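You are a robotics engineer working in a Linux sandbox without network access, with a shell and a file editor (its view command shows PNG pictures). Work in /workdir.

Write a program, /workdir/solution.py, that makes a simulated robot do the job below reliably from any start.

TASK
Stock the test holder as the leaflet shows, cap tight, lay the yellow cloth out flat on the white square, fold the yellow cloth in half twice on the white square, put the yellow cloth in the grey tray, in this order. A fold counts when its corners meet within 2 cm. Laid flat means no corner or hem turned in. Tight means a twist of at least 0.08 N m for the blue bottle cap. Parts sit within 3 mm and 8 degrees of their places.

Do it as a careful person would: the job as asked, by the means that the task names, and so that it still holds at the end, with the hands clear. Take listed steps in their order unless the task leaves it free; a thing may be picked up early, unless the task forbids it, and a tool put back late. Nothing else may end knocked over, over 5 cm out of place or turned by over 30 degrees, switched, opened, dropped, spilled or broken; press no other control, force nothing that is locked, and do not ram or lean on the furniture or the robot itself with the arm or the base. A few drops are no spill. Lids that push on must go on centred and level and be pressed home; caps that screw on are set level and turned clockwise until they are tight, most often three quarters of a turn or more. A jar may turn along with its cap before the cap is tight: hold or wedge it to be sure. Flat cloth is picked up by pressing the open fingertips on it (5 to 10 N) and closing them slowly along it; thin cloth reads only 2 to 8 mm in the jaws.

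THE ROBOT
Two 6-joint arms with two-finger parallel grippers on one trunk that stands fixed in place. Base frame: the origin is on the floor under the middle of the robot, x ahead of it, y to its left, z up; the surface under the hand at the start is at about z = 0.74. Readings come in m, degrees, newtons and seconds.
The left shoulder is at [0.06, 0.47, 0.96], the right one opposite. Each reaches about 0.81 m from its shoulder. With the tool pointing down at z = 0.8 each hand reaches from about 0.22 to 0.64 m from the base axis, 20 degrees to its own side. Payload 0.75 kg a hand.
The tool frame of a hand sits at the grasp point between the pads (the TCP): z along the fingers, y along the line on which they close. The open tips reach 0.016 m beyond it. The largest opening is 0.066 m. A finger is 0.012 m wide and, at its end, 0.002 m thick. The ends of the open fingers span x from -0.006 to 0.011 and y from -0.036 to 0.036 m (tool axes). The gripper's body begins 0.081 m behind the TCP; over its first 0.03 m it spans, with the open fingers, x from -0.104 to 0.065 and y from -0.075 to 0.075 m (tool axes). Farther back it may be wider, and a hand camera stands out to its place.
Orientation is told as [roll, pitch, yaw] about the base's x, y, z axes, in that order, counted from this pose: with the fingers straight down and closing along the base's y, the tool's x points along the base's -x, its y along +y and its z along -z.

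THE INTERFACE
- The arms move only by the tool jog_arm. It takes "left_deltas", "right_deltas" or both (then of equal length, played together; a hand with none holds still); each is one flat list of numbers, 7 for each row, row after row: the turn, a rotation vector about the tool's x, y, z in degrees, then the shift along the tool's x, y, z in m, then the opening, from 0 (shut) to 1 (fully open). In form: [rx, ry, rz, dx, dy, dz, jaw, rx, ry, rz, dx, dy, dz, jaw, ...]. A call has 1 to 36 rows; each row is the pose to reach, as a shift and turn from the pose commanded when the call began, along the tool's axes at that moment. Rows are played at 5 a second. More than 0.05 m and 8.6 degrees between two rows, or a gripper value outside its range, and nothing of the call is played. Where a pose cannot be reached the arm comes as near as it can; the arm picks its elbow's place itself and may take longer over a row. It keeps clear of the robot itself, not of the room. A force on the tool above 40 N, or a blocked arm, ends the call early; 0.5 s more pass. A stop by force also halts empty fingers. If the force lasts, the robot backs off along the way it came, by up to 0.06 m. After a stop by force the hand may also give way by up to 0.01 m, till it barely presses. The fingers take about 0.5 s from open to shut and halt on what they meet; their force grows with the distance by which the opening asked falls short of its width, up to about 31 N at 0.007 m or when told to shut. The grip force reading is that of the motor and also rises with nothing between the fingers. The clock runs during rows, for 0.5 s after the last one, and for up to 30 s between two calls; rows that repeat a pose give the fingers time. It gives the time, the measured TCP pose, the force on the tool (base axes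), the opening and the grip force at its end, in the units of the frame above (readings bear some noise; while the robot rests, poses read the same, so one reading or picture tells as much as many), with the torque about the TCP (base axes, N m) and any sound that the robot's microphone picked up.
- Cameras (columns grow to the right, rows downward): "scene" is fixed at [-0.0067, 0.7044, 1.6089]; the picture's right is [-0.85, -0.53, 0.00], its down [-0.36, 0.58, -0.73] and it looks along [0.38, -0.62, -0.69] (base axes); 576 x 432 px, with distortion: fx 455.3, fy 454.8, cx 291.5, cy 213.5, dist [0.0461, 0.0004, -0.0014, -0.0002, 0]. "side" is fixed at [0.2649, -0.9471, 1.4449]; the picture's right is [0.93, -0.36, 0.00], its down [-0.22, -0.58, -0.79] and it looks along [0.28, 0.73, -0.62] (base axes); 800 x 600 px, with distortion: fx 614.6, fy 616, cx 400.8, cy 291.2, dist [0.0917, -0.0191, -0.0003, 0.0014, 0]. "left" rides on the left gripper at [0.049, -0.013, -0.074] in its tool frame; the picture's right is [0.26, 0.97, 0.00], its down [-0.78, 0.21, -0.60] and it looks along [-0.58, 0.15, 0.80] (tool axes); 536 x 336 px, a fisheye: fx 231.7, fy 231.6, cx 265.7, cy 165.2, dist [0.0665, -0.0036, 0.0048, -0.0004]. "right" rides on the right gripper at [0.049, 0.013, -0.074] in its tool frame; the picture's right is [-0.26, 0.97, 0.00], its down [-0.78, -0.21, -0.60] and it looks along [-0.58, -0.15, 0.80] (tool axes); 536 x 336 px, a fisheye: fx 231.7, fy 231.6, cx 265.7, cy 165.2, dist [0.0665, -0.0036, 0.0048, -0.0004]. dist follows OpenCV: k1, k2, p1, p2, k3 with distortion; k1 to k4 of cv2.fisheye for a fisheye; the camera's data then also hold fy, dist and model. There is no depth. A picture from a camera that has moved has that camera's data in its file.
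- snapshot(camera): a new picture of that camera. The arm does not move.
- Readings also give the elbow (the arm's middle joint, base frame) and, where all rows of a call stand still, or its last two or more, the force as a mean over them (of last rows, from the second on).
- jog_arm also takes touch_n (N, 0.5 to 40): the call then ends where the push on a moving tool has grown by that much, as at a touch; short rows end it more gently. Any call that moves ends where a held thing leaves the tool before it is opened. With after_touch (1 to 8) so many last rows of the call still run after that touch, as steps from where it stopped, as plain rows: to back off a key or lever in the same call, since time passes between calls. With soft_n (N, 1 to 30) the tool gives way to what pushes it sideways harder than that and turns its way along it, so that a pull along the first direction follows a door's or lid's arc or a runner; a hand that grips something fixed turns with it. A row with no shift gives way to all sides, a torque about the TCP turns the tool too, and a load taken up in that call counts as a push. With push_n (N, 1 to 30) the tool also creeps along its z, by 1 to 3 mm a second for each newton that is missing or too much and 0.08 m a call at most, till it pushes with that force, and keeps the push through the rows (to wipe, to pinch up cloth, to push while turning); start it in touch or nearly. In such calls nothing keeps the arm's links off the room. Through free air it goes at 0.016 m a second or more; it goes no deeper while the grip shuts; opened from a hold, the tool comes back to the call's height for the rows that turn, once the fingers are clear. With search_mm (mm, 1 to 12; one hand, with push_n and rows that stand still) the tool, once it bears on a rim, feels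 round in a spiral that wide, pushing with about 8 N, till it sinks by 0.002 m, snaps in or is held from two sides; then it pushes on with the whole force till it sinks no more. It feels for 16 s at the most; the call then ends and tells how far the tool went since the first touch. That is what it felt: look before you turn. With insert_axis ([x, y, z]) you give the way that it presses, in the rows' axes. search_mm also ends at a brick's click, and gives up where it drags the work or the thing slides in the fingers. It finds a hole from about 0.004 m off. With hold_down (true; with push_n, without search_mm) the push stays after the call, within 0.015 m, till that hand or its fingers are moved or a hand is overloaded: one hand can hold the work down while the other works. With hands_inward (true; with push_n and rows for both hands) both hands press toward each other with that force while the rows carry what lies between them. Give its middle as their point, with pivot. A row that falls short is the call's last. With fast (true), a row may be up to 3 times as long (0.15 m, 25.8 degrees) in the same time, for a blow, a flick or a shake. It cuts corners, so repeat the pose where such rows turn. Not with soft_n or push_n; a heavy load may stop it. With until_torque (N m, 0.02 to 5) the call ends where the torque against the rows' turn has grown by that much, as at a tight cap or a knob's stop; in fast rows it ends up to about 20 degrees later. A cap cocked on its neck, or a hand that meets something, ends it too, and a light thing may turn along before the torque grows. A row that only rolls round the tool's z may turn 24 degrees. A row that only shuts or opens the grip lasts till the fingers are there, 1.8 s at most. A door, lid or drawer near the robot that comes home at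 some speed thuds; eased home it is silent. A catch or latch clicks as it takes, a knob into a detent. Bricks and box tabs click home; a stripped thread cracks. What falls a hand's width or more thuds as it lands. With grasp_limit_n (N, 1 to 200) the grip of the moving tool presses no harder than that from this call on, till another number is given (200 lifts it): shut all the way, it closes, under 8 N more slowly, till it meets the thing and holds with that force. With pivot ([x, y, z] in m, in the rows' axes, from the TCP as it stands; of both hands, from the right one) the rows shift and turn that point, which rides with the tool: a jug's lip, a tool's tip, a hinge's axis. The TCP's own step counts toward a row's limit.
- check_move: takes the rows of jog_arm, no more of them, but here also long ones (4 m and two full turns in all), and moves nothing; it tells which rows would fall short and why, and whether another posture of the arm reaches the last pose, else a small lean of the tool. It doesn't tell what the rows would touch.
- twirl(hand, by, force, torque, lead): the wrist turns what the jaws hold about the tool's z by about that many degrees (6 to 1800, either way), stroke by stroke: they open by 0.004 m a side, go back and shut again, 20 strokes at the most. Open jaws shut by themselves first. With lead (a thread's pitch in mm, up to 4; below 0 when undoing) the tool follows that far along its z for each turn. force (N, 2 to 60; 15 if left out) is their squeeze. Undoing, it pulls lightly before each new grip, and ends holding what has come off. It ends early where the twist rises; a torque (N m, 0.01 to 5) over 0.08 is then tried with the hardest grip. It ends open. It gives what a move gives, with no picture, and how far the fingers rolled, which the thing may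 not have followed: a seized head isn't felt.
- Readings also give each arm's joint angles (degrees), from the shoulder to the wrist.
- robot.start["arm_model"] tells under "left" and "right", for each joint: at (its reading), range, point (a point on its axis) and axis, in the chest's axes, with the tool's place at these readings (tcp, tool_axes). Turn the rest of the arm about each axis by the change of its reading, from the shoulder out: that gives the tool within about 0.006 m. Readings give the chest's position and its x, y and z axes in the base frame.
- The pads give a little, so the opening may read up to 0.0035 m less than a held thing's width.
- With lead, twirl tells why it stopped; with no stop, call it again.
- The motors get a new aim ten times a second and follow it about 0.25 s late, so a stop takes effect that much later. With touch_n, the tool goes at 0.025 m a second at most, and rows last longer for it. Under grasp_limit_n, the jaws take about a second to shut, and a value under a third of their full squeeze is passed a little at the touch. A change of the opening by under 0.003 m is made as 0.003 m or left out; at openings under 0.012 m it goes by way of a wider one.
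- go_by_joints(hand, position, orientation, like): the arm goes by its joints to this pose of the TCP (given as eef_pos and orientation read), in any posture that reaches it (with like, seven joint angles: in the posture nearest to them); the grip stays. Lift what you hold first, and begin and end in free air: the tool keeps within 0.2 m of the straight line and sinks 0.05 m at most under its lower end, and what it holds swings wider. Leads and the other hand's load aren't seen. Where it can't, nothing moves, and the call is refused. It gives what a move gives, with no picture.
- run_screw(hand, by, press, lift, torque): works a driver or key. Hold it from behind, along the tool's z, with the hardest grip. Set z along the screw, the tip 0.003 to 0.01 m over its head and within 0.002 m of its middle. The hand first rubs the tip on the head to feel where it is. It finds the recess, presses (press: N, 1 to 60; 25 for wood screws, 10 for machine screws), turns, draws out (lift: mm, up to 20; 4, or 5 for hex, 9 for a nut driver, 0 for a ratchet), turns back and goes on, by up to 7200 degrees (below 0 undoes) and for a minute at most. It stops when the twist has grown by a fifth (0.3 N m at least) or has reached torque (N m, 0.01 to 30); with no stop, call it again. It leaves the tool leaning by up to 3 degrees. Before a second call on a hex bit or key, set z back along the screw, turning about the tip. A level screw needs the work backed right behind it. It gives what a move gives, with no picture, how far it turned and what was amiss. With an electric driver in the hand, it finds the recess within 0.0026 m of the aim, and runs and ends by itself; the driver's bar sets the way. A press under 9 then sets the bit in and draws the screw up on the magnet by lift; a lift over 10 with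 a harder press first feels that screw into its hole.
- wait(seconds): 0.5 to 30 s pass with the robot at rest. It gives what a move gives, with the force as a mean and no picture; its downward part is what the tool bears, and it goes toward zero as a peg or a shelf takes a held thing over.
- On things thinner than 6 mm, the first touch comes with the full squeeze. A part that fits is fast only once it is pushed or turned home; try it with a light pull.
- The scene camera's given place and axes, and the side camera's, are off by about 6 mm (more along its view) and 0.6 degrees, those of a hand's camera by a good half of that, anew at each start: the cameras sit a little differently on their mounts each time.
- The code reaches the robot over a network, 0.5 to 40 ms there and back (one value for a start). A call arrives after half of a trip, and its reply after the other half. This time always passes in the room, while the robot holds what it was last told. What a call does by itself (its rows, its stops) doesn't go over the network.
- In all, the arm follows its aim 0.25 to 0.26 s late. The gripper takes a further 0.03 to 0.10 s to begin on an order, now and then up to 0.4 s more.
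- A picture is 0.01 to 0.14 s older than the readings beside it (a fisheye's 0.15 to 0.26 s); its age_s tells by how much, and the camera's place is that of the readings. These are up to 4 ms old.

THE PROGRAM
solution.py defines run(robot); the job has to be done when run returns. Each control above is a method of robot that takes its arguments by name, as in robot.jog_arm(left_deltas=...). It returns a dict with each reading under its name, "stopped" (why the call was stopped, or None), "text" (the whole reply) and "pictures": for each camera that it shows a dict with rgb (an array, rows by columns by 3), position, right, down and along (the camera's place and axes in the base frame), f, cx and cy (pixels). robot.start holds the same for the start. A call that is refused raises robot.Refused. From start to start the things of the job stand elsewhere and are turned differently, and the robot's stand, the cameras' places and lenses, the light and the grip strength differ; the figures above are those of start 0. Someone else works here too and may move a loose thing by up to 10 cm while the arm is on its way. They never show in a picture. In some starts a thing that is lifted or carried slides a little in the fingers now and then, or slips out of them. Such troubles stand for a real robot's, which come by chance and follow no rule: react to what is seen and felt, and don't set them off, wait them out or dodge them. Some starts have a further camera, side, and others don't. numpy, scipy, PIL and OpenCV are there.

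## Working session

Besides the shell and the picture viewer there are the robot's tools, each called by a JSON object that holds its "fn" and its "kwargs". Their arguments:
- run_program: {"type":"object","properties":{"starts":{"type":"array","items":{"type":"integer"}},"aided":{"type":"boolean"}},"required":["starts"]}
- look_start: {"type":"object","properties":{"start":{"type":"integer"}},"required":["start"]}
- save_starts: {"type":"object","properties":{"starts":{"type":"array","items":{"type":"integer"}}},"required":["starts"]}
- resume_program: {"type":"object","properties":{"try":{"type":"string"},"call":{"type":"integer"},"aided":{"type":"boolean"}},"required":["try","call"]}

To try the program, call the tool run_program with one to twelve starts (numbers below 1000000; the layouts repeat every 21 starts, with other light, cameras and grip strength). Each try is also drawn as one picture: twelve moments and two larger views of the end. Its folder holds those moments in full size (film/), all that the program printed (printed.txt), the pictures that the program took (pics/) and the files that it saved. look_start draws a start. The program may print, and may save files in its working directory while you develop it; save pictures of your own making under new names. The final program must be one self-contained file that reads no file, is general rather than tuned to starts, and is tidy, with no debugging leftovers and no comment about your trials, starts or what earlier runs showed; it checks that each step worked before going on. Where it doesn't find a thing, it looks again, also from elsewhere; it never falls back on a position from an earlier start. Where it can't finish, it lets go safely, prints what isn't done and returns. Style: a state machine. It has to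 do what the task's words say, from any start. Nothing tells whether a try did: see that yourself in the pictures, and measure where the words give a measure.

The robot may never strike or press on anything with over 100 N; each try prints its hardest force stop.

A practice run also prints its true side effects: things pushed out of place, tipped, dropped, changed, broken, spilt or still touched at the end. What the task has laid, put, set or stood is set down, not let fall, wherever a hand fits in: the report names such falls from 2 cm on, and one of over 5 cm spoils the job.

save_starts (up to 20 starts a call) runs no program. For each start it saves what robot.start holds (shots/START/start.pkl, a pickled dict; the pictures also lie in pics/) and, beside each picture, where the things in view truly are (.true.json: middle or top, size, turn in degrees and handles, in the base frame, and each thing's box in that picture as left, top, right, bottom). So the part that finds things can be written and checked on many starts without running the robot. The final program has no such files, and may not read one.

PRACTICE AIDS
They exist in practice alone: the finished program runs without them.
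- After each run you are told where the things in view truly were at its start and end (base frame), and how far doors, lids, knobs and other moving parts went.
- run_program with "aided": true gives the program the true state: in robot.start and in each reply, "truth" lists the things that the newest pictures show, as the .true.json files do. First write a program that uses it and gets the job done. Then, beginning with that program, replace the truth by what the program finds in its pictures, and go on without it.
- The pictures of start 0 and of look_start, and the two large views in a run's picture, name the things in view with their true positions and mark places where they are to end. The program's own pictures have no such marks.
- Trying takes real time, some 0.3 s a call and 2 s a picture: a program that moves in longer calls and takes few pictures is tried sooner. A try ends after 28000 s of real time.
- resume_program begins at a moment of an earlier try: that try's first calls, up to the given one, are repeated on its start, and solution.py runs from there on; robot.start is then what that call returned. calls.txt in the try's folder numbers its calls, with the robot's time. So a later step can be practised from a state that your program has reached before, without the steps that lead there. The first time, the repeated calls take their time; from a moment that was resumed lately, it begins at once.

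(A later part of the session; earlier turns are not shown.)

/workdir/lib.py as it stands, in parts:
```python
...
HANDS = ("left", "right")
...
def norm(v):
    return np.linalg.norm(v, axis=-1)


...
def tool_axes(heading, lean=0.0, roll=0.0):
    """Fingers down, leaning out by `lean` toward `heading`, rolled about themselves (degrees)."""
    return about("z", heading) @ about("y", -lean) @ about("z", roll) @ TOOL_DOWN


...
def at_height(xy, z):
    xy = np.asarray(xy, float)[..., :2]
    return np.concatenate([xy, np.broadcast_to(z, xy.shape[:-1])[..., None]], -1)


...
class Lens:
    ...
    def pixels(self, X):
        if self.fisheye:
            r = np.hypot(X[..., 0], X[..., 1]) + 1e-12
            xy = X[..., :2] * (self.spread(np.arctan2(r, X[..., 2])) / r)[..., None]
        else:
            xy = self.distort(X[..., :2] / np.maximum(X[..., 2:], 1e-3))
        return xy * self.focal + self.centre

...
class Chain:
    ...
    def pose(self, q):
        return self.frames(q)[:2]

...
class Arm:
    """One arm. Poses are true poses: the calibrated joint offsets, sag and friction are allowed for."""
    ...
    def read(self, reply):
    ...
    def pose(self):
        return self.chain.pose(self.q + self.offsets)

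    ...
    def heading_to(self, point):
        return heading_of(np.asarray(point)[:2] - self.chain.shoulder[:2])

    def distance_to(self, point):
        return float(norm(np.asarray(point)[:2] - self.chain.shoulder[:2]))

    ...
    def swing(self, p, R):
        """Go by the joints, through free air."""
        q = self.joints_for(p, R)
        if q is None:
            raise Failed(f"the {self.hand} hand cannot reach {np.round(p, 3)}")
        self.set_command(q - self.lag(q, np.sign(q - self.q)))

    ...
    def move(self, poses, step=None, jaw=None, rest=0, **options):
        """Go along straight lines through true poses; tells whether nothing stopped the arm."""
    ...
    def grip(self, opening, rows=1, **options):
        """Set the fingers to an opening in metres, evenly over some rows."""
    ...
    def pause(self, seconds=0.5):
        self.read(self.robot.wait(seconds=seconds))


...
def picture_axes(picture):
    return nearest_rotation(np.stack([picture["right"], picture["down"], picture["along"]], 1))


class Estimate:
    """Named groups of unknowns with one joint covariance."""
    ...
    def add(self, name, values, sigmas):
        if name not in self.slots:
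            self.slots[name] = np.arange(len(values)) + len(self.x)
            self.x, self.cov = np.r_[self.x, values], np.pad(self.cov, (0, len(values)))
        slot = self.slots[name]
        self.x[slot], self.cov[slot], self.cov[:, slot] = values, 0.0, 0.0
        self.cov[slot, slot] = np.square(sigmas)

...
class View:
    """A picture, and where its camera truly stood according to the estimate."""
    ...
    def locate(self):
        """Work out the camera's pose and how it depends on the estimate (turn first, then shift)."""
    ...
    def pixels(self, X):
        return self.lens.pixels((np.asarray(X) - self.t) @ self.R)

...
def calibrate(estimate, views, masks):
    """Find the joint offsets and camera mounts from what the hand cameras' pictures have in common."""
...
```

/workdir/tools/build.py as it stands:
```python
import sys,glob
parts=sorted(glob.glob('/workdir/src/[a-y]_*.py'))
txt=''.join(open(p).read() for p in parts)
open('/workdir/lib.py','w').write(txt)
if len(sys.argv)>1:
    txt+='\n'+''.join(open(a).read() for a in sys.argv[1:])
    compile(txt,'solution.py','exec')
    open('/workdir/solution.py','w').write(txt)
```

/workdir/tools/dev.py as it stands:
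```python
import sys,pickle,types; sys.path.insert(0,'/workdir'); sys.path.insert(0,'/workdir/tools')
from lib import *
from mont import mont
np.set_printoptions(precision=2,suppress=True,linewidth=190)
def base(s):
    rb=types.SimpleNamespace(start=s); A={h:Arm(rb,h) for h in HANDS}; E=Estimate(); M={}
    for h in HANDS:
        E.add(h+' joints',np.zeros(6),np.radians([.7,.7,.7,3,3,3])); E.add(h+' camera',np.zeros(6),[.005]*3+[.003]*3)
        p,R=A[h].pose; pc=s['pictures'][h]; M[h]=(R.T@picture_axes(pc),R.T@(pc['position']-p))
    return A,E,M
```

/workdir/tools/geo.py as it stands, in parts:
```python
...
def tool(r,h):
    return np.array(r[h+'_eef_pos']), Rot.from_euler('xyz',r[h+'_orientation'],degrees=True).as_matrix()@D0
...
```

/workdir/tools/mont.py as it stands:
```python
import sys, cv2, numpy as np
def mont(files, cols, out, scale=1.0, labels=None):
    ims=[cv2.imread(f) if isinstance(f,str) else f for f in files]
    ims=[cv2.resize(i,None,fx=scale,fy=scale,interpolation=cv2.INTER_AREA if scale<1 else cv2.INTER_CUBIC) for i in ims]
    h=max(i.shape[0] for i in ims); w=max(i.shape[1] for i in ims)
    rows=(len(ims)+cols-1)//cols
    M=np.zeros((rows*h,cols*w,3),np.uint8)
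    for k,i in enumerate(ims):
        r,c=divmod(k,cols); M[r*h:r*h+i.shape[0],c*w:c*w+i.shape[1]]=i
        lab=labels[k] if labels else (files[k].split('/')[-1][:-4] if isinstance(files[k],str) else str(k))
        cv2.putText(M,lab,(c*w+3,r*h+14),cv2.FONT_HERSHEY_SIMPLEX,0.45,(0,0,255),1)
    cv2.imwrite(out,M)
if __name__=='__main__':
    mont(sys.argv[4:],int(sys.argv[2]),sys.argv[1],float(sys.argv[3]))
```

View /workdir/view/a.png

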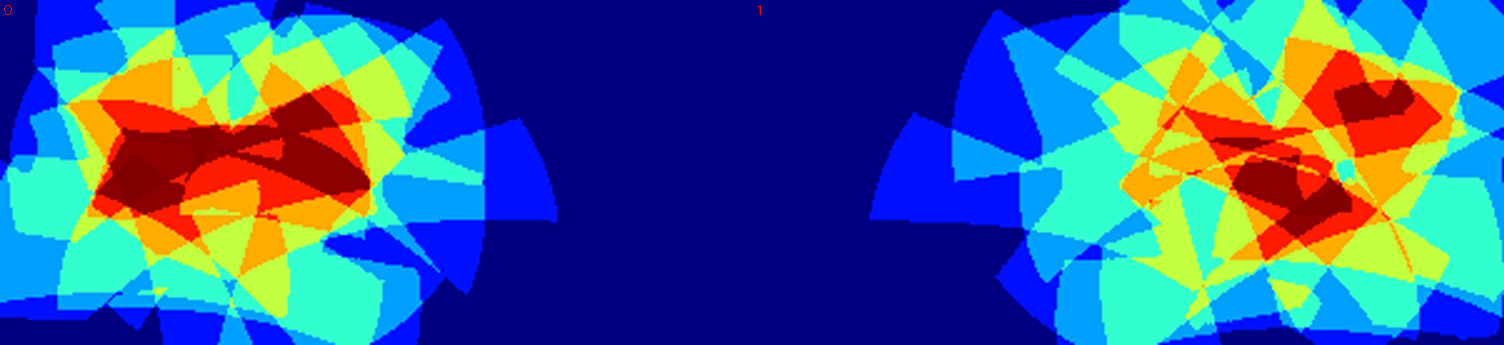

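```bash
cd /workdir; mkdir -p exp; cat > exp/rec.py <<'E'
import pickle, traceback
np.set_printoptions(precision=3,suppress=True,linewidth=190)
class Rec:
    """dev only: records all calls"""
    def __init__(s,robot):
        s._r=robot; s.start=robot.start; s.Refused=robot.Refused; s.log=[]; s.tag=''; s.truth=robot.start.get('truth')
    def __getattr__(s,name):
        f=getattr(s._r,name)
        def call(**kw):
            try: r=f(**kw)
            except s.Refused as e:
                s.log.append((name,kw,{'refused':str(e)},s.tag)); raise
            q=dict(r); q['pictures']={c:{k:(cv2.imencode('.png',v)[1] if k=='rgb' else v) for k,v in p.items()} for c,p in r.get('pictures',{}).items()}
            if name!='snapshot' and not q['pictures']: q.pop('truth',None)
            if r.get('truth'): s.truth=r['truth']
            s.log.append((name,kw,q,s.tag)); return r
        return call
    def save(s): pickle.dump((s.start,s.log),open('log.pkl','wb'))
def run(robot):
    rb=Rec(robot)
    try: main(rb)
    except Exception: traceback.print_exc(file=__import__('sys').stdout)
    finally: rb.save()
E
cat > exp/e1.py <<'E'
S={'right':[(0.42,-0.50,1.02,0,0,0),(0.54,-0.44,0.91,5,0,50),(0.60,-0.42,0.98,5,10,-40),(0.42,-0.30,0.94,-20,25,0),(0.56,-0.26,0.93,25,0,-70),(0.40,-0.33,0.96,65,25,-20),
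 (0.34,-0.22,1.03,40,0,-20),(0.56,-0.18,1.0,30,10,10),(0.54,-0.10,0.95,35,15,140),(0.45,-0.02,0.92,50,15,-50)],
 'left':[(0.40,0.38,1.03,-15,0,0),(0.52,0.30,0.92,-20,0,-60),(0.58,0.22,1.0,-25,10,30),(0.40,0.24,0.95,10,25,0),(0.36,0.16,1.03,-45,0,20),(0.42,0.26,0.95,-75,25,20),(0.53,0.10,0.96,-35,15,-140),(0.46,0.03,0.94,-48,15,45),(0.52,0.08,1.0,-40,15,0)]}
def main(rb):
    s=rb.start; A={h:Arm(rb,h) for h in HANDS}; E=Estimate(); M={}
    for h in HANDS:
        E.add(h+' joints',np.zeros(6),np.radians([.7,.7,.7,3,3,3])); E.add(h+' camera',np.zeros(6),[.005]*3+[.003]*3)
        p,R=A[h].pose; pc=s['pictures'][h]; M[h]=(R.T@picture_axes(pc),R.T@(pc['position']-p))
    def park(h):
        sg=1 if h=='left' else -1
        A[h].swing([0.3,0.62*sg,1.02],tool_axes(30*sg))
    def look(h):
        A[h].pause(0.5); return View(h,rb.snapshot(camera=h)['pictures'][h],E,A[h],M[h])
    park('left'); park('right'); rb.tag='fixed'
    for c in ('scene','side'): rb.snapshot(camera=c)
    V=[]; rb.tag='survey'
    for h in ('right','left'):
        for x,y,z,a,b,c in S[h]:
            A[h].swing([x,y,z],tool_axes(a,b,c)); V.append(look(h))
        park(h)
    masks={h:1-cv2.dilate((np.percentile([v.rgb.max(2) for v in V if v.name==h],75,axis=0)<75).astype(np.uint8),np.ones((7,7),np.uint8)) for h in HANDS}
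    t=time.process_time(); print(calibrate(E,V,[masks[v.name] for v in V]),time.process_time()-t)
    for h in HANDS: A[h].offsets=E[h+' joints']; print(np.degrees(A[h].offsets),E[h+' camera']*1e3)
    T=s['truth']; sq=[t for t in T if t['name']=='white square'][0]['top']
    a=A['right']; rb.tag='holder'
    H=np.array([sq[0]+0.095,sq[1]-0.53,0.76])
    for hd,ln,rl,d in ((0,0,0,0.09),(60,0,0,0.1),(-70,0,0,0.1),(150,0,0,0.1),(20,25,0,0.1),(0,-15,0,0.09)):
        R=tool_axes(hd,ln,rl); p=H-R@[0,0,d]; p[2]=max(p[2],0.86)
        try: a.swing(p,R); look('right')
        except Failed as e: print(e)
    rb.tag='parts'; cells=0
    for t in T:
        if t['name'] not in ('cleaner bottle','black loupe','orange brush','green test cell','blue bottle cap'): continue
        c=np.array(t['centre'])
        if a.distance_to(c)>0.64: continue
        cells+=t['name']=='green test cell'
        if cells>1 and t['name']=='green test cell': continue
        for dh,ln in ((0,10),(30,30)):
            R=tool_axes(a.heading_to(c)+dh,ln); p=c-R[:,2]*(0.85-c[2])/-R[2,2]
            try: a.move([(at_height(a.pose[0],0.89),a.pose[1]),(at_height(p,0.89),R),(p,R)]); look('right'); print((a.pose[0]-p)*1e3)
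            except Failed as e: print(e)
    rb.tag='fingers'
    for h in ('right','left'):
        a=A[h]; a.swing([0.45,sq[1]+(-0.15 if h=='right' else 0.02),0.93],tool_axes(a.heading_to([0.45,sq[1]])+(0 if h=='right' else 30),-15))
        for o in (0.066,0.05,0.034,0.02,0.0):
            a.grip(o); look(h)
        a.grip(0.066); park(h)
E
python3 tools/build.py exp/rec.py exp/e1.py
```

```text
(no output)
```

{"fn": "run_program", "kwargs": {"starts": [21,3,26,7,31,37], "aided": true}}

```text
start 21: the program ran to its end; ended at 89 s after 81 calls; force stops 0; side effects: none; picture: runs/006_start21/film.png
truly, at the start (base frame, m): cleaner bottle middle [0.593, -0.317, 0.776], turned -40.0 degrees; black loupe middle [0.453, -0.145, 0.755], turned -119.0 degrees; orange brush middle [0.541, -0.136, 0.745], turned 144.0 degrees; green test cell middle [0.695, -0.495, 0.765], turned -111.0 degrees; green test cell middle [0.622, -0.463, 0.765], turned 171.0 degrees; green test cell middle [0.623, -0.372, 0.765], turned 175.0 degrees; blue bottle cap middle [0.637, -0.125, 0.747], turned -19.0 degrees; yellow cloth middle [0.479, -0.274, 0.762], its own corners [[0.45, -0.192, 0.741], [0.409, -0.285, 0.741], [0.429, -0.374, 0.742], [0.56, -0.272, 0.741]], 30% lying open; white square top [0.485, 0.04, 0.74], turned -90.0 degrees; grey tray top [0.406, -0.491, 0.743], turned -81.0 degrees; grey tray middle [0.406, -0.491, 0.751], turned -81.0 degrees; silver power switch middle [0.355, -0.636, 0.757], turned -90.0 degrees; green safe speaker middle [0.397, -0.636, 0.756], turned -90.0 degrees; silver power switch middle [0.355, -0.672, 0.757], turned -90.0 degrees; green safe speaker middle [0.397, -0.672, 0.756], turned -90.0 degrees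; white parts board middle [0.375, -0.69, 0.747], turned -90.0 degrees
truly, at the end (base frame, m): cleaner bottle middle [0.593, -0.317, 0.776], turned -40.0 degrees; black loupe middle [0.453, -0.145, 0.755], turned -119.0 degrees; orange brush middle [0.541, -0.136, 0.745], turned 144.0 degrees; green test cell middle [0.695, -0.495, 0.765], turned -111.0 degrees; green test cell middle [0.622, -0.463, 0.765], turned 171.0 degrees; green test cell middle [0.623, -0.372, 0.765], turned 175.0 degrees; blue bottle cap middle [0.637, -0.125, 0.747], turned -19.0 degrees; yellow cloth middle [0.479, -0.274, 0.762], its own corners [[0.45, -0.192, 0.741], [0.409, -0.285, 0.741], [0.429, -0.374, 0.742], [0.56, -0.272, 0.741]], 30% lying open; white square top [0.485, 0.04, 0.74], turned -90.0 degrees; grey tray top [0.406, -0.491, 0.743], turned -81.0 degrees; grey tray middle [0.406, -0.491, 0.751], turned -81.0 degrees; leaflet middle [0.858, -0.417, 0.873], turned -88.0 degrees; green safe speaker middle [0.397, -0.636, 0.756], turned -90.0 degrees; green safe speaker middle [0.397, -0.672, 0.756], turned -90.0 degrees; silver power switch middle [0.355, -0.636, 0.757], turned -90.0 degrees; green safe speaker middle [0.397, -0.708, 0.756], turned -90.0 degrees
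[270 164 230 279 168 143 165 183  51 134 139 153 166 165 212 197  85 125 165] 4.657763468
[ 0.73   0.423 -1.085 -3.506  4.36  -3.456] [ 4.831 -4.493 -0.37   4.822  5.486 -1.38 ]
[-0.775 -0.509  0.095  3.289  0.77   3.032] [0.665 1.241 0.21  0.713 2.196 1.009]
the right hand has no straight way to [ 0.58  -0.321  0.85 ]
the right hand has no straight way to [ 0.563 -0.348  0.85 ]
the right hand has no straight way to [ 0.44  -0.156  0.85 ]
the right hand has no straight way to [ 0.434 -0.196  0.85 ]
the right hand has no straight way to [ 0.526 -0.147  0.85 ]
the right hand has no straight way to [ 0.515 -0.191  0.85 ]
the right hand has no straight way to [ 0.68  -0.494  0.85 ]
the right hand has no straight way to [ 0.652 -0.518  0.85 ]
Traceback (most recent call last):
  File "solution.py", line 579, in run
    try: main(rb)
         ~~~~^^^^
  File "solution.py", line 625, in main
    a=A[h]; a.swing([0.45,sq[1]+(-0.15 if h=='right' else 0.02),0.93],tool_axes(a.heading_to([0.45,sq[1]])+(0 if h=='right' else 30),-15))
            ~~~~~~~^^^^^^^^^^^^^^^^^^^^^^^^^^^^^^^^^^^^^^^^^^^^^^^^^^^^^^^^^^^^^^^^^^^^^^^^^^^^^^^^^^^^^^^^^^^^^^^^^^^^^^^^^^^^^^^^^^^^^^^
  File "solution.py", line 279, in swing
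    raise Failed(f"the {self.hand} hand cannot reach {np.round(p, 3)}")
<run_path>.Failed: the right hand cannot reach [ 0.45 -0.11  0.93]

start 3: the program ran to its end; ended at 118 s after 105 calls; force stops 0; side effects: none; picture: runs/006_start3/film.png
truly, at the start (base frame, m): cleaner bottle middle [0.45, -0.081, 0.776], turned -176.0 degrees; black loupe middle [0.512, -0.114, 0.755], turned 139.0 degrees; orange brush middle [0.586, -0.102, 0.745], turned 160.0 degrees; green test cell middle [0.583, -0.276, 0.765], turned -158.0 degrees; green test cell middle [0.673, -0.412, 0.765], turned 40.0 degrees; green test cell middle [0.497, -0.253, 0.765], turned -17.0 degrees; blue bottle cap middle [0.584, -0.194, 0.747], turned -2.0 degrees; yellow cloth middle [0.344, -0.179, 0.759], its own corners [[0.311, -0.104, 0.741], [0.269, -0.196, 0.741], [0.311, -0.248, 0.742], [0.42, -0.181, 0.741]], 27% lying open; white square top [0.435, 0.09, 0.74], turned -90.0 degrees; grey tray top [0.382, -0.415, 0.743], turned -89.0 degrees; grey tray middle [0.382, -0.415, 0.751], turned -89.0 degrees; green safe speaker middle [0.347, -0.586, 0.756], turned -90.0 degrees; silver power switch middle [0.305, -0.586, 0.757], turned -90.0 degrees; green safe speaker middle [0.347, -0.622, 0.756], turned -90.0 degrees; silver power switch middle [0.305, -0.622, 0.757], turned -90.0 degrees; green safe speaker middle [0.347, -0.658, 0.756], turned -90.0 degrees
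truly, at the end (base frame, m): cleaner bottle middle [0.45, -0.081, 0.776], turned -176.0 degrees; black loupe middle [0.512, -0.114, 0.755], turned 139.0 degrees; orange brush middle [0.586, -0.102, 0.745], turned 160.0 degrees; green test cell middle [0.583, -0.276, 0.765], turned -158.0 degrees; green test cell middle [0.673, -0.412, 0.765], turned 40.0 degrees; green test cell middle [0.497, -0.253, 0.765], turned -17.0 degrees; blue bottle cap middle [0.584, -0.194, 0.747], turned -2.0 degrees; yellow cloth middle [0.344, -0.179, 0.759], its own corners [[0.311, -0.104, 0.741], [0.269, -0.196, 0.741], [0.311, -0.248, 0.742], [0.42, -0.181, 0.741]], 27% lying open; white square top [0.435, 0.09, 0.74], turned -90.0 degrees; grey tray top [0.382, -0.415, 0.743], turned -89.0 degrees; leaflet middle [0.809, -0.295, 0.873], turned -88.0 degrees; grey tray middle [0.382, -0.415, 0.751], turned -89.0 degrees; folded blue t-shirt middle [0.454, 0.736, 0.769], turned -89.0 degrees; folded blue t-shirt middle [0.459, 0.742, 0.75], turned -91.0 degrees; blue t-shirt middle [0.505, 0.417, 0.757], its own corners (two of the hem, then the upper outer ends) [[0.35, 0.239, 0.767], [0.602, 0.361, 0.796], [0.644, 0.41, 0.799], [0.304, 0.541, 0.744]], the middle of its top edge [0.587, 0.537, 0.757], 30% lying open; green safe speaker middle [0.347, -0.586, 0.756], turned -90.0 degrees
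[217 174 222 303 181 178 265 229  43 168  93 152 123 101 209 183 106 140 171] 5.174238545
[ 0.712 -0.121  0.438 -0.997 -1.386 -0.2  ] [-4.254 -2.263 -0.109 -1.456  1.461 -1.604]
[ 0.58   0.332  0.006 -2.522  0.48   1.084] [-1.881 -5.872 -0.095 -2.259  1.397 -0.141]
[-1.593  2.698  0.983]
[ 0.946 -0.399  0.706]
[-0.382 -0.645  1.02 ]
[ 0.063 -0.922  0.056]
[ 0.494 -1.212  0.755]
[0.418 0.185 0.867]
[-0.723  0.842 -0.799]
[0.249 0.186 0.487]
Traceback (most recent call last):
  File "solution.py", line 579, in run
    try: main(rb)
         ~~~~^^^^
  File "solution.py", line 625, in main
    a=A[h]; a.swing([0.45,sq[1]+(-0.15 if h=='right' else 0.02),0.93],tool_axes(a.heading_to([0.45,sq[1]])+(0 if h=='right' else 30),-15))
            ~~~~~~~^^^^^^^^^^^^^^^^^^^^^^^^^^^^^^^^^^^^^^^^^^^^^^^^^^^^^^^^^^^^^^^^^^^^^^^^^^^^^^^^^^^^^^^^^^^^^^^^^^^^^^^^^^^^^^^^^^^^^^^
  File "solution.py", line 279, in swing
    raise Failed(f"the {self.hand} hand cannot reach {np.round(p, 3)}")
<run_path>.Failed: the right hand cannot reach [ 0.45 -0.06  0.93]

start 26: the program ran to its end; ended at 120 s after 105 calls; force stops 0; side effects: none; picture: runs/006_start26/film.png
truly, at the start (base frame, m): cleaner bottle middle [0.637, -0.376, 0.776], turned -72.0 degrees; black loupe middle [0.616, -0.499, 0.755], turned 135.0 degrees; orange brush middle [0.564, -0.127, 0.745], turned -179.0 degrees; green test cell middle [0.54, -0.357, 0.765], turned 7.0 degrees; green test cell middle [0.657, -0.323, 0.765], turned 22.0 degrees; green test cell middle [0.514, -0.209, 0.765], turned 102.0 degrees; blue bottle cap middle [0.66, -0.197, 0.747], turned -155.0 degrees; yellow cloth middle [0.39, -0.141, 0.76], its own corners [[0.358, -0.048, 0.741], [0.304, -0.153,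 0.748], [0.351, -0.224, 0.741], [0.462, -0.125, 0.741]], 32% lying open; white square top [0.435, 0.09, 0.74], turned -90.0 degrees; grey tray top [0.355, -0.458, 0.743], turned -93.0 degrees; grey tray middle [0.355, -0.458, 0.751], turned -93.0 degrees; silver power switch middle [0.305, -0.586, 0.757], turned -90.0 degrees; green safe speaker middle [0.347, -0.586, 0.756], turned -90.0 degrees; silver power switch middle [0.305, -0.622, 0.757], turned -90.0 degrees; green safe speaker middle [0.347, -0.622, 0.756], turned -90.0 degrees; white parts board middle [0.325, -0.64, 0.747], turned -90.0 degrees
truly, at the end (base frame, m): cleaner bottle middle [0.637, -0.376, 0.776], turned -72.0 degrees; black loupe middle [0.616, -0.499, 0.755], turned 135.0 degrees; orange brush middle [0.564, -0.127, 0.745], turned -179.0 degrees; green test cell middle [0.54, -0.357, 0.765], turned 7.0 degrees; green test cell middle [0.657, -0.323, 0.765], turned 22.0 degrees; green test cell middle [0.514, -0.209, 0.765], turned 102.0 degrees; blue bottle cap middle [0.66, -0.197, 0.747], turned -155.0 degrees; yellow cloth middle [0.39, -0.141, 0.76], its own corners [[0.358, -0.048, 0.741], [0.304, -0.153, 0.748], [0.351, -0.224, 0.741], [0.462, -0.125, 0.741]], 32% lying open; white square top [0.435, 0.09, 0.74], turned -90.0 degrees; grey tray top [0.355, -0.458, 0.743], turned -93.0 degrees; grey tray middle [0.355, -0.458, 0.751], turned -93.0 degrees; green safe speaker middle [0.347, -0.586, 0.756], turned -90.0 degrees; silver power switch middle [0.305, -0.586, 0.757], turned -90.0 degrees; green safe speaker middle [0.347, -0.622, 0.756], turned -90.0 degrees; folded blue t-shirt middle [0.454, 0.736, 0.769], turned -89.0 degrees; leaflet middle [0.818, -0.315, 0.873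], turned -89.0 degrees
[164 116 162 211 135 103 146 147  41  76  84 105 110  86 171 149 109  99 167] 4.184066638
[ 1.254  0.518 -0.338 -3.392 -1.078 -1.332] [-0.631  7.663  0.222 -2.217  0.528 -0.806]
[ 0.127 -0.014  0.15  -0.652 -0.744 -2.495] [-1.402  4.699  0.197 -0.656 -4.602  2.6  ]
[-0.511  0.838  0.291]
[-1.455 -0.312  0.449]
[-0.45  -1.807  0.243]
[-0.654 -0.051  0.548]
[-2.419  1.419 -0.072]
[-0.95  -0.65  -0.452]
[ 0.217 -0.995  0.522]
[-0.792  0.558  0.262]
Traceback (most recent call last):
  File "solution.py", line 579, in run
    try: main(rb)
         ~~~~^^^^
  File "solution.py", line 625, in main
    a=A[h]; a.swing([0.45,sq[1]+(-0.15 if h=='right' else 0.02),0.93],tool_axes(a.heading_to([0.45,sq[1]])+(0 if h=='right' else 30),-15))
            ~~~~~~~^^^^^^^^^^^^^^^^^^^^^^^^^^^^^^^^^^^^^^^^^^^^^^^^^^^^^^^^^^^^^^^^^^^^^^^^^^^^^^^^^^^^^^^^^^^^^^^^^^^^^^^^^^^^^^^^^^^^^^^
  File "solution.py", line 279, in swing
    raise Failed(f"the {self.hand} hand cannot reach {np.round(p, 3)}")
<run_path>.Failed: the right hand cannot reach [ 0.45 -0.06  0.93]

start 7: the program ran to its end; ended at 89 s after 81 calls; force stops 0; side effects: none; picture: runs/006_start7/film.png
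truly, at the start (base frame, m): cleaner bottle middle [0.535, 0.045, 0.776], turned -6.0 degrees; black loupe middle [0.648, -0.158, 0.755], turned 10.0 degrees; orange brush middle [0.615, 0.121, 0.745], turned 168.0 degrees; green test cell middle [0.562, -0.135, 0.765], turned 77.0 degrees; green test cell middle [0.616, -0.233, 0.765], turned 146.0 degrees; green test cell middle [0.492, -0.155, 0.765], turned -34.0 degrees; blue bottle cap middle [0.708, 0.201, 0.747], turned 61.0 degrees; yellow cloth middle [0.37, 0.026, 0.755], its own corners [[0.317, 0.101, 0.741], [0.299, 0.004, 0.741], [0.351, -0.064, 0.741], [0.458, 0.054, 0.741]], 32% lying open; white square top [0.435, 0.29, 0.74], turned -90.0 degrees; grey tray top [0.369, -0.245, 0.743], turned -90.0 degrees; bare safe cover middle [0.355, -0.765, 0.749], turned -90.0 degrees; bare safe cover middle [0.355, -0.61, 0.749], turned -90.0 degrees; silver power switch middle [0.305, -0.494, 0.757], turned -90.0 degrees; green safe speaker middle [0.347, -0.494, 0.756], turned -90.0 degrees; bare safe cover middle [0.535, -0.765, 0.749], turned -90.0 degrees; silver power switch middle [0.305, -0.458, 0.757], turned -90.0 degrees
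truly, at the end (base frame, m): cleaner bottle middle [0.535, 0.045, 0.776], turned -6.0 degrees; black loupe middle [0.648, -0.158, 0.755], turned 10.0 degrees; orange brush middle [0.615, 0.121, 0.745], turned 168.0 degrees; green test cell middle [0.562, -0.135, 0.765], turned 77.0 degrees; green test cell middle [0.616, -0.233, 0.765], turned 146.0 degrees; green test cell middle [0.492, -0.155, 0.765], turned -34.0 degrees; blue bottle cap middle [0.708, 0.201, 0.747], turned 61.0 degrees; yellow cloth middle [0.37, 0.026, 0.755], its own corners [[0.317, 0.101, 0.741], [0.299, 0.004, 0.741], [0.351, -0.064, 0.741], [0.458, 0.054, 0.741]], 32% lying open; white square top [0.435, 0.29, 0.74], turned -90.0 degrees; grey tray top [0.369, -0.245, 0.743], turned -90.0 degrees; grey tray middle [0.369, -0.245, 0.751], turned -90.0 degrees; green safe speaker middle [0.347, -0.386, 0.756], turned -90.0 degrees; leaflet middle [0.807, -0.083, 0.873], turned -87.0 degrees; green safe speaker middle [0.347, -0.422, 0.756], turned -90.0 degrees; silver power switch middle [0.305, -0.386, 0.757], turned -90.0 degrees; green safe speaker middle [0.347, -0.458, 0.756], turned -90.0 degrees
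[217 114 207 240 138 230 275 277  54 241  71 126 148  73 256 192  74 289 311] 4.723797394
[-1.328 -0.316 -0.259  3.609  1.52  -1.551] [-4.253 -1.819  0.36   1.67  -1.253 -4.198]
[ 0.377  0.052 -0.155 -1.073  0.202  0.668] [-3.916  0.155  0.15  -4.024 -1.353 -0.697]
the right hand has no straight way to [ 0.55  -0.143  0.85 ]
the right hand has no straight way to [ 0.54  -0.179  0.85 ]
Traceback (most recent call last):
  File "solution.py", line 579, in run
    try: main(rb)
         ~~~~^^^^
  File "solution.py", line 625, in main
    a=A[h]; a.swing([0.45,sq[1]+(-0.15 if h=='right' else 0.02),0.93],tool_axes(a.heading_to([0.45,sq[1]])+(0 if h=='right' else 30),-15))
            ~~~~~~~^^^^^^^^^^^^^^^^^^^^^^^^^^^^^^^^^^^^^^^^^^^^^^^^^^^^^^^^^^^^^^^^^^^^^^^^^^^^^^^^^^^^^^^^^^^^^^^^^^^^^^^^^^^^^^^^^^^^^^^
  File "solution.py", line 279, in swing
    raise Failed(f"the {self.hand} hand cannot reach {np.round(p, 3)}")
<run_path>.Failed: the right hand cannot reach [0.45 0.14 0.93]

start 31: the program ran to its end; ended at 119 s after 105 calls; force stops 0; side effects: none; picture: runs/006_start31/film.png
truly, at the start (base frame, m): cleaner bottle middle [0.61, -0.25, 0.776], turned -19.0 degrees; black loupe middle [0.549, -0.187, 0.755], turned 160.0 degrees; orange brush middle [0.633, -0.099, 0.745], turned 160.0 degrees; green test cell middle [0.476, 0.021, 0.765], turned -178.0 degrees; green test cell middle [0.476, -0.265, 0.765], turned -162.0 degrees; green test cell middle [0.542, 0.006, 0.765], turned -61.0 degrees; blue bottle cap middle [0.502, -0.037, 0.747], turned -15.0 degrees; yellow cloth middle [0.363, -0.093, 0.757], its own corners [[0.356, -0.013, 0.741], [0.308, -0.088, 0.741], [0.33, -0.181, 0.741], [0.457, -0.091, 0.74]], 26%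 lying open; white square top [0.435, 0.19, 0.74], turned -90.0 degrees; grey tray top [0.365, -0.345, 0.743], turned -90.0 degrees; grey tray middle [0.365, -0.345, 0.751], turned -90.0 degrees; green safe speaker middle [0.347, -0.486, 0.756], turned -90.0 degrees; silver power switch middle [0.305, -0.486, 0.757], turned -90.0 degrees; green safe speaker middle [0.347, -0.522, 0.756], turned -90.0 degrees; silver power switch middle [0.305, -0.522, 0.757], turned -90.0 degrees; white parts board middle [0.325, -0.54, 0.747], turned -90.0 degrees
truly, at the end (base frame, m): cleaner bottle middle [0.61, -0.25, 0.776], turned -19.0 degrees; black loupe middle [0.549, -0.187, 0.755], turned 160.0 degrees; orange brush middle [0.633, -0.099, 0.745], turned 160.0 degrees; green test cell middle [0.476, 0.021, 0.765], turned -178.0 degrees; green test cell middle [0.476, -0.265, 0.765], turned -162.0 degrees; green test cell middle [0.542, 0.006, 0.765], turned -61.0 degrees; blue bottle cap middle [0.502, -0.037, 0.747], turned -15.0 degrees; yellow cloth middle [0.363, -0.093, 0.757], its own corners [[0.356, -0.013, 0.741], [0.308, -0.088, 0.741], [0.33, -0.181, 0.741], [0.457, -0.091, 0.74]], 26% lying open; white square top [0.435, 0.19, 0.74], turned -90.0 degrees; grey tray top [0.365, -0.345, 0.743], turned -90.0 degrees; grey tray middle [0.365, -0.345, 0.751], turned -90.0 degrees; leaflet middle [0.813, -0.144, 0.873], turned -88.0 degrees; blue t-shirt middle [0.505, 0.517, 0.757], its own corners (two of the hem, then the upper outer ends) [[0.35, 0.339, 0.767], [0.602, 0.461, 0.796], [0.644, 0.51, 0.799], [0.304, 0.641, 0.744]], the middle of its top edge [0.587, 0.637, 0.757], 30% lying open; folded blue t-shirt middle [0.454, 0.836, 0.769], turned -89.0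 degrees; folded blue t-shirt middle [0.459, 0.842, 0.75], turned -91.0 degrees; green safe speaker middle [0.347, -0.486, 0.756], turned -90.0 degrees
[165 202 229 274 120 236 333 314  46 301  69 119 201 121 286 215 108 311 365] 4.773690821
[ 0.328 -0.248 -0.053 -1.492 -0.544 -1.296] [ 0.271  3.657  0.543  2.557 -3.164  1.892]
[-1.118 -0.023 -0.39   3.189 -0.586  1.569] [ -2.057  -3.995   0.078   5.365   2.702 -10.443]
[0.479 0.55  0.649]
[ 0.142 -2.537 -0.502]
[-1.964  1.131  0.099]
[ 0.194 -2.147 -0.032]
[ 1.016 -0.002 -0.283]
[-0.211 -0.661 -0.127]
[-1.624  0.684 -0.713]
[ 1.097 -0.865  0.828]
Traceback (most recent call last):
  File "solution.py", line 579, in run
    try: main(rb)
         ~~~~^^^^
  File "solution.py", line 625, in main
    a=A[h]; a.swing([0.45,sq[1]+(-0.15 if h=='right' else 0.02),0.93],tool_axes(a.heading_to([0.45,sq[1]])+(0 if h=='right' else 30),-15))
            ~~~~~~~^^^^^^^^^^^^^^^^^^^^^^^^^^^^^^^^^^^^^^^^^^^^^^^^^^^^^^^^^^^^^^^^^^^^^^^^^^^^^^^^^^^^^^^^^^^^^^^^^^^^^^^^^^^^^^^^^^^^^^^
  File "solution.py", line 279, in swing
    raise Failed(f"the {self.hand} hand cannot reach {np.round(p, 3)}")
<run_path>.Failed: the right hand cannot reach [0.45 0.04 0.93]

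start 37: the program ran to its end; ended at 111 s after 99 calls; force stops 0; side effects: none; picture: runs/006_start37/film.png
truly, at the start (base frame, m): cleaner bottle middle [0.605, 0.042, 0.776], turned -97.0 degrees; black loupe middle [0.566, -0.04, 0.755], turned -123.0 degrees; orange brush middle [0.526, -0.176, 0.745], turned -163.0 degrees; green test cell middle [0.636, -0.341, 0.765], turned 168.0 degrees; green test cell middle [0.668, -0.265, 0.765], turned 13.0 degrees; green test cell middle [0.605, -0.249, 0.765], turned -104.0 degrees; blue bottle cap middle [0.612, -0.21, 0.747], turned -96.0 degrees; yellow cloth middle [0.423, -0.118, 0.757], its own corners [[0.381, -0.038, 0.741], [0.351, -0.106, 0.741], [0.357, -0.192, 0.742], [0.519, -0.118, 0.741]], 34% lying open; white square top [0.435, 0.14, 0.74], turned -90.0 degrees; grey tray top [0.366, -0.378, 0.743], turned -86.0 degrees; grey tray middle [0.366, -0.378, 0.751], turned -86.0 degrees; green safe speaker middle [0.347, -0.536, 0.756], turned -90.0 degrees; silver power switch middle [0.305, -0.536, 0.757], turned -90.0 degrees; green safe speaker middle [0.347, -0.572, 0.756], turned -90.0 degrees; silver power switch middle [0.305, -0.572, 0.757], turned -90.0 degrees; white parts board middle [0.325, -0.59, 0.747], turned -90.0 degrees
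truly, at the end (base frame, m): cleaner bottle middle [0.605, 0.042, 0.776], turned -97.0 degrees; black loupe middle [0.566, -0.04, 0.755], turned -123.0 degrees; orange brush middle [0.526, -0.176, 0.745], turned -163.0 degrees; green test cell middle [0.636, -0.341, 0.765], turned 168.0 degrees; green test cell middle [0.668, -0.265, 0.765], turned 13.0 degrees; green test cell middle [0.605, -0.249, 0.765], turned -104.0 degrees; blue bottle cap middle [0.612, -0.21, 0.747], turned -96.0 degrees; yellow cloth middle [0.423, -0.118, 0.757], its own corners [[0.381, -0.038, 0.741], [0.351, -0.106, 0.741], [0.357, -0.192, 0.742], [0.519, -0.118, 0.741]], 34% lying open; white square top [0.435, 0.14, 0.74], turned -90.0 degrees; grey tray top [0.366, -0.378, 0.743], turned -86.0 degrees; leaflet middle [0.81, -0.263, 0.873], turned -91.0 degrees; grey tray middle [0.366, -0.378, 0.751], turned -86.0 degrees; folded blue t-shirt middle [0.454, 0.786, 0.769], turned -89.0 degrees; folded blue t-shirt middle [0.459, 0.792, 0.75], turned -91.0 degrees; blue t-shirt middle [0.505, 0.467, 0.757], its own corners (two of the hem, then the upper outer ends) [[0.35, 0.289, 0.767], [0.602, 0.411, 0.796], [0.644, 0.46, 0.799], [0.304, 0.591, 0.744]], the middle of its top edge [0.587, 0.587, 0.757], 30% lying open; green safe speaker middle [0.347, -0.536, 0.756], turned -90.0 degrees
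[210 181 246 287 192 208 256 243  54 178  70 122 136  80 256 156  95 194 223] 4.995776362
[ 0.709 -0.288 -0.101 -0.619 -2.134 -2.894] [-5.11   7.774  0.334 -5.891  2.505 -0.688]
[-0.932 -0.201 -0.09   0.896 -0.049 -1.222] [ 3.014  0.085 -0.5   -0.976  1.98  -3.959]
[-1.308  2.163  0.862]
[ 0.538 -0.366  0.234]
[ 1.27  -0.988  0.822]
[-0.278 -0.084  0.737]
[-1.646  4.282  1.35 ]
[ 0.936 -0.766  0.654]
Traceback (most recent call last):
  File "solution.py", line 579, in run
    try: main(rb)
         ~~~~^^^^
  File "solution.py", line 625, in main
    a=A[h]; a.swing([0.45,sq[1]+(-0.15 if h=='right' else 0.02),0.93],tool_axes(a.heading_to([0.45,sq[1]])+(0 if h=='right' else 30),-15))
            ~~~~~~~^^^^^^^^^^^^^^^^^^^^^^^^^^^^^^^^^^^^^^^^^^^^^^^^^^^^^^^^^^^^^^^^^^^^^^^^^^^^^^^^^^^^^^^^^^^^^^^^^^^^^^^^^^^^^^^^^^^^^^^
  File "solution.py", line 279, in swing
    raise Failed(f"the {self.hand} hand cannot reach {np.round(p, 3)}")
<run_path>.Failed: the right hand cannot reach [ 0.45 -0.01  0.93]
```

```bash
cd /workdir; cat >> tools/dev.py <<'E'
def load(run):
    s,log=pickle.load(open(f'/workdir/runs/{run}/log.pkl','rb'))
    for n,kw,r,tag in log:
        for p in r.get('pictures',{}).values(): p['rgb']=cv2.imdecode(p['rgb'],1)
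    return s,log
def views_of(s,log,A,E,M):
    V=[]
    for k,(n,kw,r,tag) in enumerate(log):
        if 't' in r:
            for a in A.values(): a.read(r)
        if n=='snapshot':
            c=kw['camera']
            if c in HANDS: v=View(c,r['pictures'][c],E,A[c],M[c])
            else:
                if c+' camera' not in E: E.add(c+' camera',np.zeros(6),[.008]*3+[.006]*3)
                v=View(c,r['pictures'][c],E)
            v.tag=tag; v.k=k+1; v.truth=r.get('truth'); V.append(v)
    for v in V: v.locate()
    return V
def crop(v,X,half=0.05,size=300):
    c=v.pixels(X); r=half/norm(np.array(X)-v.t)*v.lens.focal[0]; s=size/2/r
    Mx=np.array([[s,0,size/2-s*c[0]],[0,s,size/2-s*c[1]]])
    return cv2.warpAffine(v.rgb[...,::-1],Mx,(size,size),flags=cv2.INTER_CUBIC),lambda uv:np.asarray(uv)*s+Mx[:,2]
E
cat > /tmp/t.py <<'E'
import sys; sys.path.insert(0,'/workdir/tools')
from dev import *
ims=[]
for run in ['006_start21','006_start3','006_start26','006_start7','006_start31','006_start37']:
    s,log=load(run); A,E,M=base(s); V=views_of(s,log,A,E,M)
    W=[v for v in V if v.arm]
    masks={h:1-cv2.dilate((np.percentile([v.rgb.max(2) for v in V if v.name==h],75,axis=0)<75).astype(np.uint8),np.ones((7,7),np.uint8)) for h in HANDS}
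    calibrate(E,W,[masks[v.name] for v in W])
    for a in A.values(): a.robot=None
    pickle.dump((s,A,E,M,V),open(f'runs/{run}/cal.pkl','wb'))
    if run in ('006_start3','006_start31'):
      for v in V:
        if v.tag=='parts':
            t=min([t for t in s['truth'] if 'centre' in t],key=lambda t:norm(np.cross(np.array(t['centre'])-v.tool[0],v.tool[1][:,2])))
            im,f=crop(v,t['centre'],0.055,380); cv2.circle(im,tuple(f(v.pixels(t['centre'])).astype(int)),2,(0,0,255),-1); ims.append(im)
    if run=='006_start3':
        H=[cv2.resize(v.rgb[20:230,120:420,::-1],None,fx=2.1,fy=2.1,interpolation=cv2.INTER_CUBIC) for v in V if v.tag=='holder']; mont(H,3,'view/b.png')
mont(ims[:15],5,'view/a.png')
E
python3 /tmp/t.py
```

```text
(no output)
```

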